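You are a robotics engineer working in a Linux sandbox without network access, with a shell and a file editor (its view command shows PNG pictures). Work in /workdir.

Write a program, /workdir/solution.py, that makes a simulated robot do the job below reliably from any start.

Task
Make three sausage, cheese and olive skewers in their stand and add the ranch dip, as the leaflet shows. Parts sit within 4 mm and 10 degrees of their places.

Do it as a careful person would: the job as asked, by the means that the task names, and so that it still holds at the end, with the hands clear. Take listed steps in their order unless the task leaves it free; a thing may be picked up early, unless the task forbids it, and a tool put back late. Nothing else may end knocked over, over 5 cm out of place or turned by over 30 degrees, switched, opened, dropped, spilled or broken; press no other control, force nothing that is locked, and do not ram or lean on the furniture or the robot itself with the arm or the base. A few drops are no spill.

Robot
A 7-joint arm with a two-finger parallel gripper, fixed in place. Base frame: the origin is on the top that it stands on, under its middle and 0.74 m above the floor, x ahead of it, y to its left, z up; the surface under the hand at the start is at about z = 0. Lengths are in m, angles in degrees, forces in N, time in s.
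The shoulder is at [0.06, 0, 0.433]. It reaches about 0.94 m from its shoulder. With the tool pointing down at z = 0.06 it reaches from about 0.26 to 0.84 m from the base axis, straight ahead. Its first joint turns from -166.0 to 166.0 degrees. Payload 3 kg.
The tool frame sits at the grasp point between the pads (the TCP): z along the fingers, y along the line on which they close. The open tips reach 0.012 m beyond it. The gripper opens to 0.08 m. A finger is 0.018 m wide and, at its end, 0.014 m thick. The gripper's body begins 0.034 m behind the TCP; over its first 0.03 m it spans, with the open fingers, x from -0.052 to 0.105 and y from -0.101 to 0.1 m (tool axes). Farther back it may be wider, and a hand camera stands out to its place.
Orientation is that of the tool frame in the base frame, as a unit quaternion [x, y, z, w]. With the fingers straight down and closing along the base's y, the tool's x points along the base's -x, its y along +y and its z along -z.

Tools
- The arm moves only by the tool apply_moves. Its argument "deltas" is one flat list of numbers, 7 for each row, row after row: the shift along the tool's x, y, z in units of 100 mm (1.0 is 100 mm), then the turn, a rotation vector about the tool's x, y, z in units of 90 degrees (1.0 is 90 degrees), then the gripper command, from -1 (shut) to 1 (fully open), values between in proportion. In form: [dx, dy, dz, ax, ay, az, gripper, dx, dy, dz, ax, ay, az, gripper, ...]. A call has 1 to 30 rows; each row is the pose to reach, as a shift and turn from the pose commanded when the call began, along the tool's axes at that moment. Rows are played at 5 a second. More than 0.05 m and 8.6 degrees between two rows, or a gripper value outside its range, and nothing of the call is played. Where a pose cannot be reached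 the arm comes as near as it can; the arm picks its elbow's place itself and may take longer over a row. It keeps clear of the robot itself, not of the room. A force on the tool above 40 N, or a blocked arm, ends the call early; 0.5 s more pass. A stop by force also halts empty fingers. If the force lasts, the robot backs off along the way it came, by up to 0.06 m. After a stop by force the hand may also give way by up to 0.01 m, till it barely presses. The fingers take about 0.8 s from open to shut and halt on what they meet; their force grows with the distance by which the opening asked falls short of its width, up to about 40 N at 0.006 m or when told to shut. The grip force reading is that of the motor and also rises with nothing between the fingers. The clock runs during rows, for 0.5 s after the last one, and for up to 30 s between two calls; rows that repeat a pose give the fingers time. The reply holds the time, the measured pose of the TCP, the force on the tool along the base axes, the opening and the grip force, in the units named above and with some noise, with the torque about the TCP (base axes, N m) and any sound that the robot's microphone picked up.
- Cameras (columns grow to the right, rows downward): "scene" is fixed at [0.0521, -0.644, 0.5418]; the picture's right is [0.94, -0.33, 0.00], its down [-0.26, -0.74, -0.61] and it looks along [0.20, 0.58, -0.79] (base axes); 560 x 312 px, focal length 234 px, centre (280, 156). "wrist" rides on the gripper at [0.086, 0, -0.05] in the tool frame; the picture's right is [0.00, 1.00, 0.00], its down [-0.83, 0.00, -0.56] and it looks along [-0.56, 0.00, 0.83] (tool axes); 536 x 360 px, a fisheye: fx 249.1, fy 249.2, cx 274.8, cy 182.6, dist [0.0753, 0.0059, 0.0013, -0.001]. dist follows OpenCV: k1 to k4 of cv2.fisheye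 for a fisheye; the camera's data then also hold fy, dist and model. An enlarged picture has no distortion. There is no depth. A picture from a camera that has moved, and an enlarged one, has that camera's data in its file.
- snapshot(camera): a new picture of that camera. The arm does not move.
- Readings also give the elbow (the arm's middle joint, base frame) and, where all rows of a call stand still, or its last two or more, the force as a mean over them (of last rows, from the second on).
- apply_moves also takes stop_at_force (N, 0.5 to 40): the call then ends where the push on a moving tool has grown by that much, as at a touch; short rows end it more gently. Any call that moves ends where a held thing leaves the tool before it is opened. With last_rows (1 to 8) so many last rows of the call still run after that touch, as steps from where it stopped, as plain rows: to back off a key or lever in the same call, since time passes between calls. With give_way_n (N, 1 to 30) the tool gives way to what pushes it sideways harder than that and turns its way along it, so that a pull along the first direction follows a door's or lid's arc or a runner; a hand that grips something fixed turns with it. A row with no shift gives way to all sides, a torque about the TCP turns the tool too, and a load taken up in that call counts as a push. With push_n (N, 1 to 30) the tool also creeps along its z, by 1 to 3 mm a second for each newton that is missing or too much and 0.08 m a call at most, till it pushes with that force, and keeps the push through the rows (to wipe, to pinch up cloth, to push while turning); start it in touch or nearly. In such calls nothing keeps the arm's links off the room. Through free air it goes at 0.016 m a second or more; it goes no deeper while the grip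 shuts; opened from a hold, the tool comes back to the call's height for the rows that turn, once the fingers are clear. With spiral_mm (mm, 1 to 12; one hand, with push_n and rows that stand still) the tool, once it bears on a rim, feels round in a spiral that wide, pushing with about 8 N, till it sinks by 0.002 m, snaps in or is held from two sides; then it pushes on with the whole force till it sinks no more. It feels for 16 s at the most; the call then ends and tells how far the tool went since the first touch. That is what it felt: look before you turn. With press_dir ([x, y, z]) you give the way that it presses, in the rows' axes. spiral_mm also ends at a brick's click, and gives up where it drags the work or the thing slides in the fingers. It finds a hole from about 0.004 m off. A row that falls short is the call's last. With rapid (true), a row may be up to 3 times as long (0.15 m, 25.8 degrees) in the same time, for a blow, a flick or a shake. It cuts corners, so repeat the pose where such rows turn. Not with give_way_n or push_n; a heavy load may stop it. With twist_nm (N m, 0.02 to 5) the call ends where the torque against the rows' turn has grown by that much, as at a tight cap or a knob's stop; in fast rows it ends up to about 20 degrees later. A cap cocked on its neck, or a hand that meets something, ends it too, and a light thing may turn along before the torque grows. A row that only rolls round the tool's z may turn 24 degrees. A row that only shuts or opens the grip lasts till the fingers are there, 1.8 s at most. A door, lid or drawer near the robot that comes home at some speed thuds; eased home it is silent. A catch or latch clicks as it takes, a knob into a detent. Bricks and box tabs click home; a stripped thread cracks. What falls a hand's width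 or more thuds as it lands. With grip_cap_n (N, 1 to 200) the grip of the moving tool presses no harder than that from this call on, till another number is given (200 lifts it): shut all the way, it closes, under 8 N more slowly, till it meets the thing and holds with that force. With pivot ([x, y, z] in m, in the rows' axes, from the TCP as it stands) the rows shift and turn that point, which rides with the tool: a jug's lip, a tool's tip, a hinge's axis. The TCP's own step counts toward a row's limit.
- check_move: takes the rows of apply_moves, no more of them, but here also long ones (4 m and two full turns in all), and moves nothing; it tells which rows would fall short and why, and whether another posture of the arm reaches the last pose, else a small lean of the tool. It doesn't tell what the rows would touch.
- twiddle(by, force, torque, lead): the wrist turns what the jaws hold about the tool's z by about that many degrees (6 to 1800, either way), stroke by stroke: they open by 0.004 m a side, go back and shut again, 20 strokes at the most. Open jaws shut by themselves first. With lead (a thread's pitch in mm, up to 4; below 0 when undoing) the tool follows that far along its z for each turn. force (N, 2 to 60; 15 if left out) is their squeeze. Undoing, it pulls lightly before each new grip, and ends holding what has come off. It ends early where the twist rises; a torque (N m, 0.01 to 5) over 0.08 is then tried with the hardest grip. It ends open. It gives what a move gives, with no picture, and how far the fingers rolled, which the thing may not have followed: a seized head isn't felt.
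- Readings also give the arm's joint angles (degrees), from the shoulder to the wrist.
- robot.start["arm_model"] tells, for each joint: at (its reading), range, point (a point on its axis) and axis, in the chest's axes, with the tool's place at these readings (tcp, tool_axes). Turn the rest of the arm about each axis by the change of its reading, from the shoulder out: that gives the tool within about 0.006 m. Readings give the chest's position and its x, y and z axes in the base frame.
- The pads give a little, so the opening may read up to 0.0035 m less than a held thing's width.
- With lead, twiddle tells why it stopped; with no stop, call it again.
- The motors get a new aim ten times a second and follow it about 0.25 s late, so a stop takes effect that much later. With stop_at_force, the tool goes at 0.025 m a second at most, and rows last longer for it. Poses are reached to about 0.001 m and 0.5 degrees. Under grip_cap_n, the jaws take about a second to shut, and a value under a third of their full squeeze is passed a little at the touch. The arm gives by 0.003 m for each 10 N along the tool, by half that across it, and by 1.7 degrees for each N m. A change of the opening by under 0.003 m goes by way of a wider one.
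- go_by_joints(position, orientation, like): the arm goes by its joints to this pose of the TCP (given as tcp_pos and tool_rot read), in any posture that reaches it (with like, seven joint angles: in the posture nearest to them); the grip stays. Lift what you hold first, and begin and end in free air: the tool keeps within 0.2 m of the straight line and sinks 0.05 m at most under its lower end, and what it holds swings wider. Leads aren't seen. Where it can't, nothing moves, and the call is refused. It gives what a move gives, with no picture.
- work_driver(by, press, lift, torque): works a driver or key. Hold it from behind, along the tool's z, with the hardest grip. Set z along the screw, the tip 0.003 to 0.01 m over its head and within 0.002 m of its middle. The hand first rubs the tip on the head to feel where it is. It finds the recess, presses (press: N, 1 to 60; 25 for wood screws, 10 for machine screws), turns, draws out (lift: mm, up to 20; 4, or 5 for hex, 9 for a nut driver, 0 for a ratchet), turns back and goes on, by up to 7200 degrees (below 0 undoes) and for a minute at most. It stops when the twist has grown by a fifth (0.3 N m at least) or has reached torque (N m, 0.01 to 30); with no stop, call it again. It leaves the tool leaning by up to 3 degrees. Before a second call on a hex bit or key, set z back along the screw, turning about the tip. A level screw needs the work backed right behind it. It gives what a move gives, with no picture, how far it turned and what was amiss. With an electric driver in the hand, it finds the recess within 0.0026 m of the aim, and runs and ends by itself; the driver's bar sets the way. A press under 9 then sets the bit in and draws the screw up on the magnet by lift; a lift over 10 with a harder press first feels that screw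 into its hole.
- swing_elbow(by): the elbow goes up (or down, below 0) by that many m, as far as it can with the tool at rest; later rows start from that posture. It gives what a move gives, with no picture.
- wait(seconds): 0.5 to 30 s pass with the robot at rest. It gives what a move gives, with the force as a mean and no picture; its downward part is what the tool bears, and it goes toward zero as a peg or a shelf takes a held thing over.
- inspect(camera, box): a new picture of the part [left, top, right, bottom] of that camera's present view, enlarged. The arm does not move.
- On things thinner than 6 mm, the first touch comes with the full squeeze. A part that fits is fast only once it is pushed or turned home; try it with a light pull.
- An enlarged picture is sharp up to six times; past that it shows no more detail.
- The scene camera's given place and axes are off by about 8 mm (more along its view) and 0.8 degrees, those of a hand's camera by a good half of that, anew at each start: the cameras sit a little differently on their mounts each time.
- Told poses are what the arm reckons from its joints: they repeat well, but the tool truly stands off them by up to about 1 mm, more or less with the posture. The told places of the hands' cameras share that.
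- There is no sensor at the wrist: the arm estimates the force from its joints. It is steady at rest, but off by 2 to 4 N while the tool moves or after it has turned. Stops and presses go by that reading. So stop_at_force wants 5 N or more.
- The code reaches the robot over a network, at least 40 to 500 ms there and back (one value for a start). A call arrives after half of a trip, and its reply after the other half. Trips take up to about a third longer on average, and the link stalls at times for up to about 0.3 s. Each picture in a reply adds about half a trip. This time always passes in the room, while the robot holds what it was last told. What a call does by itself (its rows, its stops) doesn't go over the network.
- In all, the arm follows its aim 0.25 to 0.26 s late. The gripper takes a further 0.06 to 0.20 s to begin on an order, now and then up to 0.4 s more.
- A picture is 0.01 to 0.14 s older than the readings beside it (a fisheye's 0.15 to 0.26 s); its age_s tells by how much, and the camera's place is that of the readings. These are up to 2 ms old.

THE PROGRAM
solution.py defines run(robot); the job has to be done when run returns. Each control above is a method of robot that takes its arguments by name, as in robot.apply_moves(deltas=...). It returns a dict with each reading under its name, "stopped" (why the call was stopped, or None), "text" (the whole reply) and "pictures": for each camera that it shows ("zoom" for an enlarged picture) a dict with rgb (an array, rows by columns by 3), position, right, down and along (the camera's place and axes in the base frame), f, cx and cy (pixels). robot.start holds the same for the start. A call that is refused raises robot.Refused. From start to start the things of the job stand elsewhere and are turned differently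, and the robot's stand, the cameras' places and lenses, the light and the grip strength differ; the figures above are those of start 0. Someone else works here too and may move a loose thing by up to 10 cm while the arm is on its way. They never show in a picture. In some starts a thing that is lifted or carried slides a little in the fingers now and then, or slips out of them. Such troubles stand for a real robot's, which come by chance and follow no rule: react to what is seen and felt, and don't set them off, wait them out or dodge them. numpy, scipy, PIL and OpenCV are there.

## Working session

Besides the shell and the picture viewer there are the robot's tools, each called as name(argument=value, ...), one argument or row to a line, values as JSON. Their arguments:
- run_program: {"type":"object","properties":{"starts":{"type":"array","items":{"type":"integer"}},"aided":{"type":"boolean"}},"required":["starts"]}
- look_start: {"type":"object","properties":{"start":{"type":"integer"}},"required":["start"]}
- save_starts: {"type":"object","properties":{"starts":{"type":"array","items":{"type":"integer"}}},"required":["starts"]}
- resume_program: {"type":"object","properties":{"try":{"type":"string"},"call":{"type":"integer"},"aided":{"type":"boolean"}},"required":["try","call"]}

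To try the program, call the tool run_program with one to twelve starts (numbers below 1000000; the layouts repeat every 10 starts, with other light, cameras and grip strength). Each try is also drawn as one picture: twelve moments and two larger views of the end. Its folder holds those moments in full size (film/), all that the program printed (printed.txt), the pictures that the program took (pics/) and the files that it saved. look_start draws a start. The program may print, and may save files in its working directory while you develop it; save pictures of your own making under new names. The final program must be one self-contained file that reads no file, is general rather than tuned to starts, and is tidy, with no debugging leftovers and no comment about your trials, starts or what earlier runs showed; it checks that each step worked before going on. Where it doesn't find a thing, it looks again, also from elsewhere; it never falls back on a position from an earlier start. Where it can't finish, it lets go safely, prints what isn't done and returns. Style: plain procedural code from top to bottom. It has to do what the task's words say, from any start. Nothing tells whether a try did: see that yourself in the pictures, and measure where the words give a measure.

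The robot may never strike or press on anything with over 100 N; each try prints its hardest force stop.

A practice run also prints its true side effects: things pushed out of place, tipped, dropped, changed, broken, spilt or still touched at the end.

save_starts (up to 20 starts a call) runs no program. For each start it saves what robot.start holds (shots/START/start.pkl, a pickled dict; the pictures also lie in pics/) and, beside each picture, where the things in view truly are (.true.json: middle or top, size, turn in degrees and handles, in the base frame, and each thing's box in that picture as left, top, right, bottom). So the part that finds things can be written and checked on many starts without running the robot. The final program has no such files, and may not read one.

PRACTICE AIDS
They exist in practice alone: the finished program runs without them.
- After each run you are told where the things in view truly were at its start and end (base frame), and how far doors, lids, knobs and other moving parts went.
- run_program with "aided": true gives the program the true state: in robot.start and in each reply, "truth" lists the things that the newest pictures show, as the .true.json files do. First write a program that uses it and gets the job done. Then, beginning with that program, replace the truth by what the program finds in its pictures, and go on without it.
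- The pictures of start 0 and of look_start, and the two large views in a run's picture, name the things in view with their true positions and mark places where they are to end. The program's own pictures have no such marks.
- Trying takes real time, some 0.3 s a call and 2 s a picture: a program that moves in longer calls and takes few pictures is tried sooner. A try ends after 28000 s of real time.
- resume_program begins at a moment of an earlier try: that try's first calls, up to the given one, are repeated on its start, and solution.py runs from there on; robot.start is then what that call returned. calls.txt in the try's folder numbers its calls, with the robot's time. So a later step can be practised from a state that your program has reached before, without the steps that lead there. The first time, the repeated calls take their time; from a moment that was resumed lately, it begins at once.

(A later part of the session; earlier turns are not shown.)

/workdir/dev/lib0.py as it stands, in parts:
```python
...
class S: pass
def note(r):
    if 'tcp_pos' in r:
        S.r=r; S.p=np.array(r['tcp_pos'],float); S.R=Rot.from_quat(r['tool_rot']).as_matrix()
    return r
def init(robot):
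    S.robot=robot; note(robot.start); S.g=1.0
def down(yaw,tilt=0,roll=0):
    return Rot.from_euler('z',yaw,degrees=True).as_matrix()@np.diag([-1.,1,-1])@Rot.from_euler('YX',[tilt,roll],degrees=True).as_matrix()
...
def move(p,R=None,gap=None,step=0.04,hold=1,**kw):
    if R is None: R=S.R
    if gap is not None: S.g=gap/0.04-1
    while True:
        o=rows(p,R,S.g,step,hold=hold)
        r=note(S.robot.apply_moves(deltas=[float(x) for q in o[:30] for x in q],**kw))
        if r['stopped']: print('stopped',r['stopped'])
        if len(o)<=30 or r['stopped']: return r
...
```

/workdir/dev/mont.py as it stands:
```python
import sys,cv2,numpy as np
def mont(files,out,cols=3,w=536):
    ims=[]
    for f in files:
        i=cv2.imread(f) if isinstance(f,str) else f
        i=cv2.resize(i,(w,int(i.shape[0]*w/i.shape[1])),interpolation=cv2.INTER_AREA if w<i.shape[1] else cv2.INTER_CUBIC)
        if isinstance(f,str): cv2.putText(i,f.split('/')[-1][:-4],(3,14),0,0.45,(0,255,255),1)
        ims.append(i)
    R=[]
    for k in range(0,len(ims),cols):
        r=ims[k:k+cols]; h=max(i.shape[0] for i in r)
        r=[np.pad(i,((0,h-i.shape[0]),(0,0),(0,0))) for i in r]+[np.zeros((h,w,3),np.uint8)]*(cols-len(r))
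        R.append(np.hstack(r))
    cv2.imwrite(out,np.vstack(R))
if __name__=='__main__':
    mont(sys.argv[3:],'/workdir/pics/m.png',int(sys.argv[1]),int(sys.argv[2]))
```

run_program(
  starts=[8],
  aided=true,
)

```text
start 8: the program ran to its end; ended at 45 s after 31 calls; force stops 0; side effects: skewer sausage0 is still touched; picture: runs/006_start8/film.png
truly, at the start (base frame, m): skewer stand middle [0.325, -0.32, 0.015], turned -90.0 degrees; sausage slice middle [0.25, -0.23, 0.008], turned -132.0 degrees; cheese cube middle [0.408, -0.367, 0.01], turned 105.0 degrees; green olive middle [0.146, -0.497, 0.012], turned -87.0 degrees; steel pick middle [0.171, -0.258, 0.058], turned -86.0 degrees; sausage slice middle [0.08, -0.312, 0.008], turned -179.0 degrees; cheese cube middle [0.226, -0.37, 0.01], turned 98.0 degrees; green olive middle [0.44, -0.439, 0.012], turned -29.0 degrees; steel pick middle [0.174, -0.298, 0.058], turned -86.0 degrees; sausage slice middle [0.447, -0.21, 0.008], turned -136.0 degrees; cheese cube middle [0.448, -0.394, 0.01], turned -179.0 degrees; green olive middle [0.15, -0.4, 0.012], turned -162.0 degrees; steel pick middle [0.176, -0.338, 0.058], turned -86.0 degrees; ranch pot middle [0.059, -0.448, 0.02], turned -157.0 degrees; pick rest middle [0.176, -0.298, 0.013], turned -86.0 degrees; narrow tasting plate middle [0.34, -0.512, 0.004], turned -90.0 degrees
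truly, at the end (base frame, m): skewer stand middle [0.325, -0.32, 0.015], turned -90.0 degrees; sausage slice middle [0.251, -0.23, 0.132], turned -132.0 degrees; cheese cube middle [0.408, -0.367, 0.01], turned 105.0 degrees; green olive middle [0.146, -0.497, 0.012], turned -87.0 degrees; steel pick middle [0.174, -0.258, 0.058], turned -86.0 degrees; sausage slice middle [0.08, -0.312, 0.008], turned -179.0 degrees; cheese cube middle [0.226, -0.37, 0.01], turned 98.0 degrees; green olive middle [0.44, -0.439, 0.012], turned -29.0 degrees; steel pick middle [0.327, -0.288, 0.061], turned -72.0 degrees; sausage slice middle [0.447, -0.21, 0.008], turned -136.0 degrees; cheese cube middle [0.448, -0.394, 0.01], turned -179.0 degrees; green olive middle [0.15, -0.4, 0.012], turned -162.0 degrees; steel pick middle [0.179, -0.338, 0.058], turned -86.0 degrees; ranch pot middle [0.059, -0.448, 0.02], turned -157.0 degrees; pick rest middle [0.176, -0.298, 0.013], turned -86.0 degrees; long tasting plate middle [0.305, -0.105, 0.004], turned -90.0 degrees
nded pose now lies on the row's line, as far along as the tool got
touch [0.3251, -0.29, 0.115] [0.0, 1.0, 0.0, 0.0] F [0.5, -0.9, 1.2] [0.08, 0.14, -0.12] gap 0.0027 26.9 stopped in row 5: the force on the tool changed by as much as was asked; the commanded pose now lies on the row's line, as far along as the tool got ["stopped in row 5: the force on the tool changed by as much as was asked; the commanded pose now lies on the row's line, as far along as the tool got"]
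spiral [0.3252, -0.2887, 0.0913] [0.0, 1.0, -0.008, -0.003] F [-0.4, -0.6, 1.8] [0.04, -0.06, -0.1] gap 0.003 27.5 stopped in row 10: it sank and bears again, or is held from two sides; the commanded pose is now the measured one ['the tool went since the first touch: [-0.0001, 0.0018, -0.0238]', 'stopped in row 10: it sank and bears again, or is held from two sides; the commanded pose is now the measured one']
   truth [([0.174, -0.258, 0.058], -86.0, 0, [0.005, 0.11]), ([0.326, -0.289, 0.061], -72.0, 1, [0.008, 0.113]), ([0.179, -0.338, 0.058], -86.0, 0, [0.005, 0.11]), ([0.176, -0.298, 0.013], -86.0, 0, [0.0, 0.025])]
stopped stopped in row 3: the force on the tool changed by as much as was asked; the commanded pose now lies on the row's line, as far along as the tool got
home [0.3253, -0.2888, 0.0913] [0.0, 1.0, -0.007, -0.003] F [0.7, -1.2, 0.3] [0.1, 0.03, -0.09] gap 0.003 26.9 stopped in row 3: the force on the tool changed by as much as was asked; the commanded pose now lies on the row's line, as far along as the tool got ["stopped in row 3: the force on the tool changed by as much as was asked; the commanded pose now lies on the row's line, as far along as the tool got"]
   truth [([0.174, -0.258, 0.058], -86.0, 0, [0.005, 0.11]), ([0.326, -0.289, 0.061], -72.0, 1, [0.008, 0.113]), ([0.179, -0.338, 0.058], -86.0, 0, [0.005, 0.11]), ([0.176, -0.298, 0.013], -86.0, 0, [0.0, 0.025])]
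   truth [([0.174, -0.258, 0.058], -86.0, 0, [0.005, 0.11]), ([0.327, -0.288, 0.061], -72.0, 3, [0.008, 0.113]), ([0.179, -0.338, 0.058], -86.0, 0, [0.005, 0.11]), ([0.176, -0.298, 0.013], -86.0, 0, [0.0, 0.025])]
at sausage [0.2502, -0.2304, 0.0162] [0.0, 1.0, -0.001, -0.002] F [0.4, -0.7, 0.3] [0.16, 0.22, -0.01] gap 0.05 0.0 None []
shut [0.2501, -0.2305, 0.0161] [0.0, 1.0, 0.0, 0.002] F [-0.2, 0.5, 0.0] [0.0, 0.11, 0.02] gap 0.0295 13.0 None []
   truth [([0.251, -0.23, 0.132], -132.0, 0, [0.124, 0.14]), ([0.08, -0.312, 0.008], -179.0, 0, [0.0, 0.016]), ([0.447, -0.21, 0.008], -136.0, 0, [0.0, 0.016])]
```

```bash
cd /workdir; head -7 runs/006_start8/printed.txt | cut -c1-150; python3 dev/mont.py 4 400 $(ls runs/006_start8/pics/*zoom.png); cat runs/006_start8/calls.txt | tr '\n' ';'
```

```text
at pick [0.1718, -0.2975, 0.0901] [0.0, 1.0, 0.0, 0.0] F [-0.5, -0.2, -0.3] [-0.08, 0.04, -0.14] gap 0.025 0.0 None []
shut [0.1732, -0.2982, 0.09] [0.0, 1.0, 0.0, 0.0] F [-0.4, -0.5, -0.7] [-0.04, 0.06, -0.2] gap 0.0027 27.3 None []
lift [0.1723, -0.2977, 0.1497] [0.0, 1.0, 0.0, 0.0] F [1.2, 1.6, 0.5] [-0.39, 0.26, -0.1] gap 0.0027 27.2 None []
above [0.3251, -0.2904, 0.1208] [0.0, 1.0, 0.0, 0.0] F [0.1, 0.8, -0.3] [-0.23, 0.04, 0.07] gap 0.0027 26.7 None []
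stopped stopped in row 5: the force on the tool changed by as much as was asked; the commanded pose now lies on the row's line, as far along as the to
touch [0.3251, -0.29, 0.115] [0.0, 1.0, 0.0, 0.0] F [0.5, -0.9, 1.2] [0.08, 0.14, -0.12] gap 0.0027 26.9 stopped in row 5: the force on the tool chang
spiral [0.3252, -0.2887, 0.0913] [0.0, 1.0, -0.008, -0.003] F [-0.4, -0.6, 1.8] [0.04, -0.06, -0.1] gap 0.003 27.5 stopped in row 10: it sank and bear
1 1.8 s apply_moves;2 2.9 s apply_moves;3 4.7 s apply_moves;4 4.7 s inspect;5 6.9 s apply_moves;6 9.0 s apply_moves;7 9.1 s snapshot;8 9.2 s inspect;9 9.2 s inspect;10 10.8 s apply_moves;11 12.2 s apply_moves;12 12.2 s snapshot;13 12.3 s inspect;14 14.0 s apply_moves;15 14.0 s inspect;16 31.6 s apply_moves;17 31.6 s inspect;18 31.7 s snapshot;19 32.8 s apply_moves;20 32.8 s snapshot;21 34.6 s apply_moves;22 36.4 s apply_moves;23 36.4 s snapshot;24 36.5 s inspect;25 37.9 s apply_moves;26 39.2 s apply_moves;27 40.8 s apply_moves;28 43.1 s apply_moves;29 44.7 s apply_moves;30 44.7 s inspect;31 44.8 s snapshot;
```

View /workdir/pics/m.png

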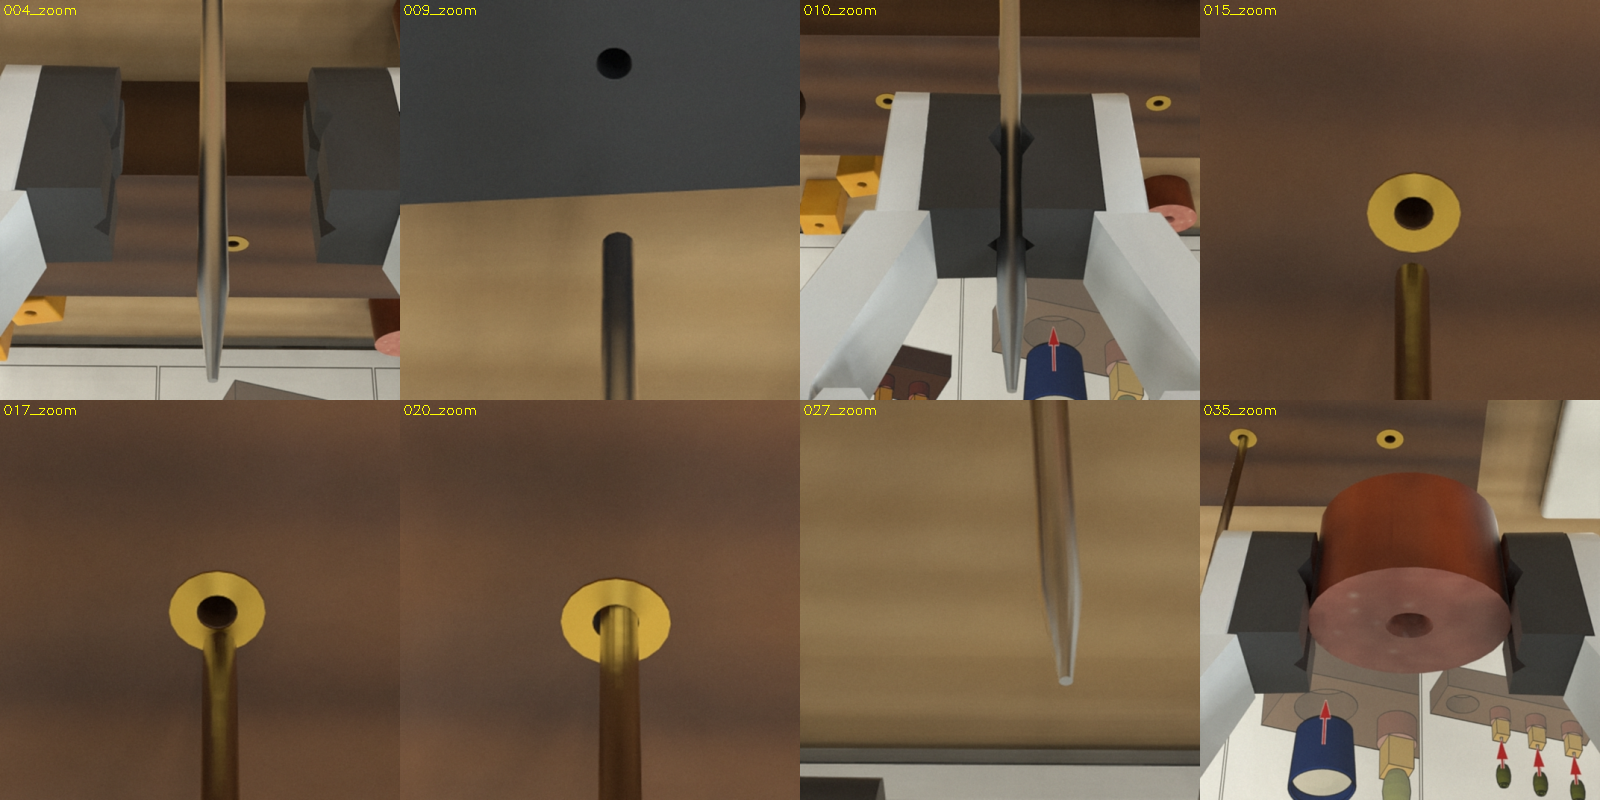

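```bash
cd /workdir; cat > dev/e4.py <<'EOF'
def show(tag):
    r=S.r; print(tag,r['tcp_pos'],r['tool_rot'],'F',r['force'],'gap',r['finger_gap'],r['grip_force'],(r['stopped'] or '')[:50],[l for l in r['text'].split('\n') if l.split(':')[0] not in ('clock','tcp_pos','tool_rot','force','moment','finger_gap','grip_force','joint angles','elbow','chest position','chest axes','mean force') and not l.startswith(('joints allow','stopped'))])
def truth(*name):
    r=S.robot.snapshot(camera='wrist'); print('   truth',[(t['name'][:5],t['centre'],t['yaw'],t['tilt']) for t in r['truth'] if np.hypot(t['centre'][0]-0.325,t['centre'][1]+0.289)<0.02])
def run(robot):
    S.robot=robot; S.g=-1; note(robot.wait(seconds=0.5)); R=down(0)
    move([0.3283,-0.2857,0.14],R); move([0.3283,-0.2857,0.131],R,step=0.003); show('above')
    robot.inspect(camera='wrist',box=[205,180,345,320])
    for z in [0.122,0.115,0.105,0.095,0.085]:
        move([0.3283,-0.2857,z],R,step=0.002,stop_at_force=6); show('down')
    truth(); robot.inspect(camera='wrist',box=[205,200,345,340])
    move([0.3283,-0.2857,0.07],R,step=0.002,stop_at_force=6); show('palm')
    move(S.p+[0,0,0.002],R)
    move(S.p,R,gap=0.04,hold=5); show('open'); truth(); robot.inspect(camera='wrist',box=[205,110,345,250])
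    move([0.3283,-0.2857,0.16],R); truth()
    robot.inspect(camera='scene',box=[220,130,340,220])
    print(robot.check_move(deltas=[1.5,1.5,1.4,0,0,0,1])['text'])
    r=robot.check_move(deltas=[0,0,0.1,0,0,0,1]); print(r)
EOF
cat dev/lib0.py dev/e4.py > solution.py
```

```text
(no output)
```

resume_program(
  try="006_start8",
  call=31,
  aided=true,
)

```text
start 8: the program ran to its end; ended at 64 s after 21 calls; force stops 0; side effects: none; picture: runs/007_start8/film.png
truly, at the start (base frame, m): skewer stand middle [0.325, -0.32, 0.015], turned -90.0 degrees; sausage slice middle [0.25, -0.23, 0.008], turned -132.0 degrees; cheese cube middle [0.408, -0.367, 0.01], turned 105.0 degrees; green olive middle [0.146, -0.497, 0.012], turned -87.0 degrees; steel pick middle [0.171, -0.258, 0.058], turned -86.0 degrees; sausage slice middle [0.08, -0.312, 0.008], turned -179.0 degrees; cheese cube middle [0.226, -0.37, 0.01], turned 98.0 degrees; green olive middle [0.44, -0.439, 0.012], turned -29.0 degrees; steel pick middle [0.174, -0.298, 0.058], turned -86.0 degrees; sausage slice middle [0.447, -0.21, 0.008], turned -136.0 degrees; cheese cube middle [0.448, -0.394, 0.01], turned -179.0 degrees; green olive middle [0.15, -0.4, 0.012], turned -162.0 degrees; steel pick middle [0.176, -0.338, 0.058], turned -86.0 degrees; ranch pot middle [0.059, -0.448, 0.02], turned -157.0 degrees; pick rest middle [0.176, -0.298, 0.013], turned -86.0 degrees; narrow tasting plate middle [0.34, -0.512, 0.004], turned -90.0 degrees
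truly, at the end (base frame, m): skewer stand middle [0.326, -0.318, 0.015], turned -90.0 degrees; sausage slice middle [0.325, -0.289, 0.038], turned -132.0 degrees; cheese cube middle [0.408, -0.367, 0.01], turned 105.0 degrees; green olive middle [0.146, -0.497, 0.012], turned -87.0 degrees; steel pick middle [0.174, -0.258, 0.058], turned -86.0 degrees; cheese cube middle [0.226, -0.37, 0.01], turned 98.0 degrees; green olive middle [0.44, -0.439, 0.012], turned -29.0 degrees; steel pick middle [0.325, -0.289, 0.061], turned -73.0 degrees; sausage slice middle [0.447, -0.21, 0.008], turned -136.0 degrees; cheese cube middle [0.448, -0.394, 0.01], turned -179.0 degrees; green olive middle [0.15, -0.4, 0.012], turned -162.0 degrees; steel pick middle [0.179, -0.338, 0.058], turned -86.0 degrees; pick rest middle [0.176, -0.298, 0.013], turned -86.0 degrees; long tasting plate middle [0.305, -0.105, 0.004], turned -90.0 degrees; skewer leaflet middle [0.584, -0.32, 0.133], turned -90.0 degrees; narrow tasting plate middle [0.34, -0.512, 0.004], turned -90.0 degrees
ture reaches the last pose from here; it does with the tool turned by [11.0, 11.0, 0.0] degrees about the base axes)
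{'stopped': None, 'text': 'every row is in reach', 'every row is in reach': '', 'truth': [{'name': 'skewer stand', 'centre': [0.326, -0.318, 0.015], 'size': [0.24, 0.08, 0.03], 'yaw': -90.0, 'tilt': 0, 'foot_top_z': [0.0, 0.03]}, {'name': 'sausage slice', 'centre': [0.325, -0.289, 0.038], 'size': [0.03, 0.03, 0.016], 'yaw': -132.0, 'tilt': 0, 'foot_top_z': [0.03, 0.046]}, {'name': 'cheese cube', 'centre': [0.408, -0.367, 0.01], 'size': [0.02, 0.02, 0.02], 'yaw': 105.0, 'tilt': 0, 'foot_top_z': [0.0, 0.02]}, {'name': 'green olive', 'centre': [0.146, -0.497, 0.012], 'size': [0.021, 0.021, 0.024], 'yaw': -87.0, 'tilt': 0, 'foot_top_z': [0.0, 0.024]}, {'name': 'steel pick', 'centre': [0.174, -0.258, 0.058], 'size': [0.004, 0.003, 0.105], 'yaw': -86.0, 'tilt': 0, 'foot_top_z': [0.005, 0.11]}, {'name': 'cheese cube', 'centre': [0.226, -0.37, 0.01], 'size': [0.02, 0.02, 0.02], 'yaw': 98.0, 'tilt': 0, 'foot_top_z': [0.0, 0.02]}, {'name': 'green olive', 'centre': [0.44, -0.439, 0.012], 'size': [0.021, 0.021, 0.024], 'yaw': -29.0, 'tilt': 0, 'foot_top_z': [0.0, 0.024]}, {'name': 'steel pick', 'centre': [0.325, -0.289, 0.061], 'size': [0.004, 0.003, 0.105], 'yaw': -73.0, 'tilt': 2, 'foot_top_z': [0.008, 0.113]}, {'name': 'sausage slice', 'centre': [0.447, -0.21, 0.008], 'size': [0.03, 0.03, 0.016], 'yaw': -136.0, 'tilt': 0, 'foot_top_z': [0.0, 0.016]}, {'name': 'cheese cube', 'centre': [0.448, -0.394, 0.01], 'size': [0.02, 0.02, 0.02], 'yaw': -179.0, 'tilt': 0, 'foot_top_z': [0.0, 0.02]}, {'name': 'green olive', 'centre': [0.15, -0.4, 0.012], 'size': [0.021, 0.021, 0.024], 'yaw': -162.0, 'tilt': 0, 'foot_top_z': [0.0, 0.024]}, {'name': 'steel pick', 'centre': [0.179, -0.338, 0.058], 'size': [0.004, 0.003, 0.105], 'yaw': -86.0, 'tilt': 0, 'foot_top_z': [0.005, 0.11]}, {'name': 'pick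 rest', 'centre': [0.176, -0.298, 0.013], 'size': [0.12, 0.04, 0.025], 'yaw': -86.0, 'tilt': 0, 'foot_top_z': [0.0, 0.025]}, {'name': 'long tasting plate', 'centre': [0.305, -0.105, 0.004], 'size': [0.115, 0.2, 0.007], 'yaw': -90.0, 'tilt': 0, 'foot_top_z': [0.0, 0.007]}, {'name': 'skewer leaflet', 'centre': [0.584, -0.32, 0.133], 'size': [0.42, 0.193, 0.265], 'yaw': -90.0, 'tilt': 0, 'foot_top_z': [0.0, 0.265]}, {'name': 'narrow tasting plate', 'centre': [0.34, -0.512, 0.004], 'size': [0.07, 0.2, 0.007], 'yaw': -90.0, 'tilt': 0, 'foot_top_z': [0.0, 0.007]}], 'pictures': {}}
```

```bash
cd /workdir; head -30 runs/007_start8/printed.txt | cut -c1-400 | grep -v "^stopped\|^{"; python3 dev/mont.py 4 400 $(ls runs/007_start8/pics/*zoom.png | tail -4)
```

```text
above [0.3281, -0.2856, 0.1309] [0.0, 1.0, -0.003, 0.0] F [-0.5, -0.4, 0.0] gap 0.0295 13.8  []
down [0.3281, -0.2855, 0.1216] [-0.001, 1.0, 0.003, 0.002] F [1.2, 0.5, 0.4] gap 0.0295 13.6  []
down [0.328, -0.2858, 0.1152] [0.0, 1.0, 0.001, -0.001] F [0.2, -1.2, 0.6] gap 0.0295 13.9  []
down [0.3286, -0.2861, 0.1046] [0.0, 1.0, -0.003, 0.0] F [-0.7, -0.4, -1.3] gap 0.0295 13.5  []
down [0.3282, -0.2856, 0.0955] [0.0, 1.0, 0.001, -0.002] F [-0.5, -0.4, -0.1] gap 0.0295 13.3  []
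down [0.3283, -0.2862, 0.085] [0.0, 1.0, 0.002, 0.003] F [0.6, -0.3, -1.0] gap 0.0295 14.0  []
   truth [('sausa', [0.328, -0.286, 0.077], -132.0, 0), ('steel', [0.327, -0.287, 0.06], -69.0, 4)]
palm [0.328, -0.2857, 0.0786] [0.0, 1.0, 0.0, 0.002] F [-1.0, -1.4, 1.3] gap 0.0295 14.3 stopped in row 6: the force on the tool changed by []
open [0.3287, -0.2854, 0.0805] [0.0, 1.0, 0.0, 0.002] F [-1.1, -0.2, 0.1] gap 0.0395 0.0  []
   truth [('sausa', [0.325, -0.289, 0.038], -132.0, 0), ('steel', [0.325, -0.289, 0.061], -73.0, 2)]
   truth [('sausa', [0.325, -0.289, 0.038], -132.0, 0), ('steel', [0.325, -0.289, 0.061], -73.0, 2)]
would fall short: row 1 (row 1: the arm would meet the robot's body; short by 0.015 m and 0.0 degrees; no clear posture reaches the last pose from here; it does with the tool turned by [11.0, 11.0, 0.0] degrees about the base axes)
```

View /workdir/pics/m.png

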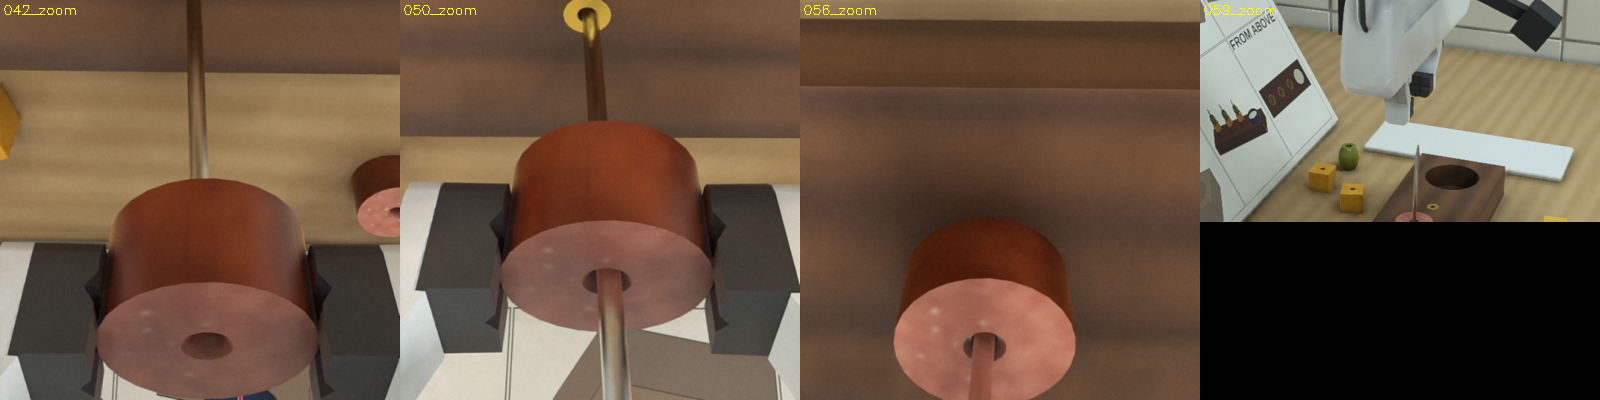

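```bash
cd /workdir
cat > dev/e5.py <<'EOF'
def pol(phi,r,z): return np.array([0.06+r*np.cos(np.radians(phi)),r*np.sin(np.radians(phi)),z])
def run(robot):
    init(robot); out=[]
    phi0=np.degrees(np.arctan2(S.p[1],S.p[0]-0.06))
    move([S.p[0],S.p[1],0.32])
    tr=robot.start['truth']
    c=[t['centre'] for t in tr if t['name'] in('sausage slice','cheese cube','green olive')]
    mid=np.mean([np.degrees(np.arctan2(p[1],p[0]-0.06)) for p in c])
    print(phi0,mid)
    move(pol(phi0,0.4,0.32),down(phi0,20))
    cur=phi0
    for ph in mid+np.array([-75,-50,-25,0,25,50,75]):
        if abs(ph)>130: continue
        for a in np.linspace(cur,ph,int(abs(ph-cur)/26)+2)[1:]: move(pol(a,0.4,0.32),down(a,20))
        cur=ph
        r=robot.snapshot(camera='wrist'); out.append((r['pictures']['wrist'],r['truth'],dict((k,v) for k,v in S.r.items() if k not in('truth','pictures'))))
    print(S.r['joint angles'])
    pickle.dump(out,open('survey.pkl','wb'))
EOF
cat dev/lib0.py dev/e5.py > solution.py
```

```text
(no output)
```

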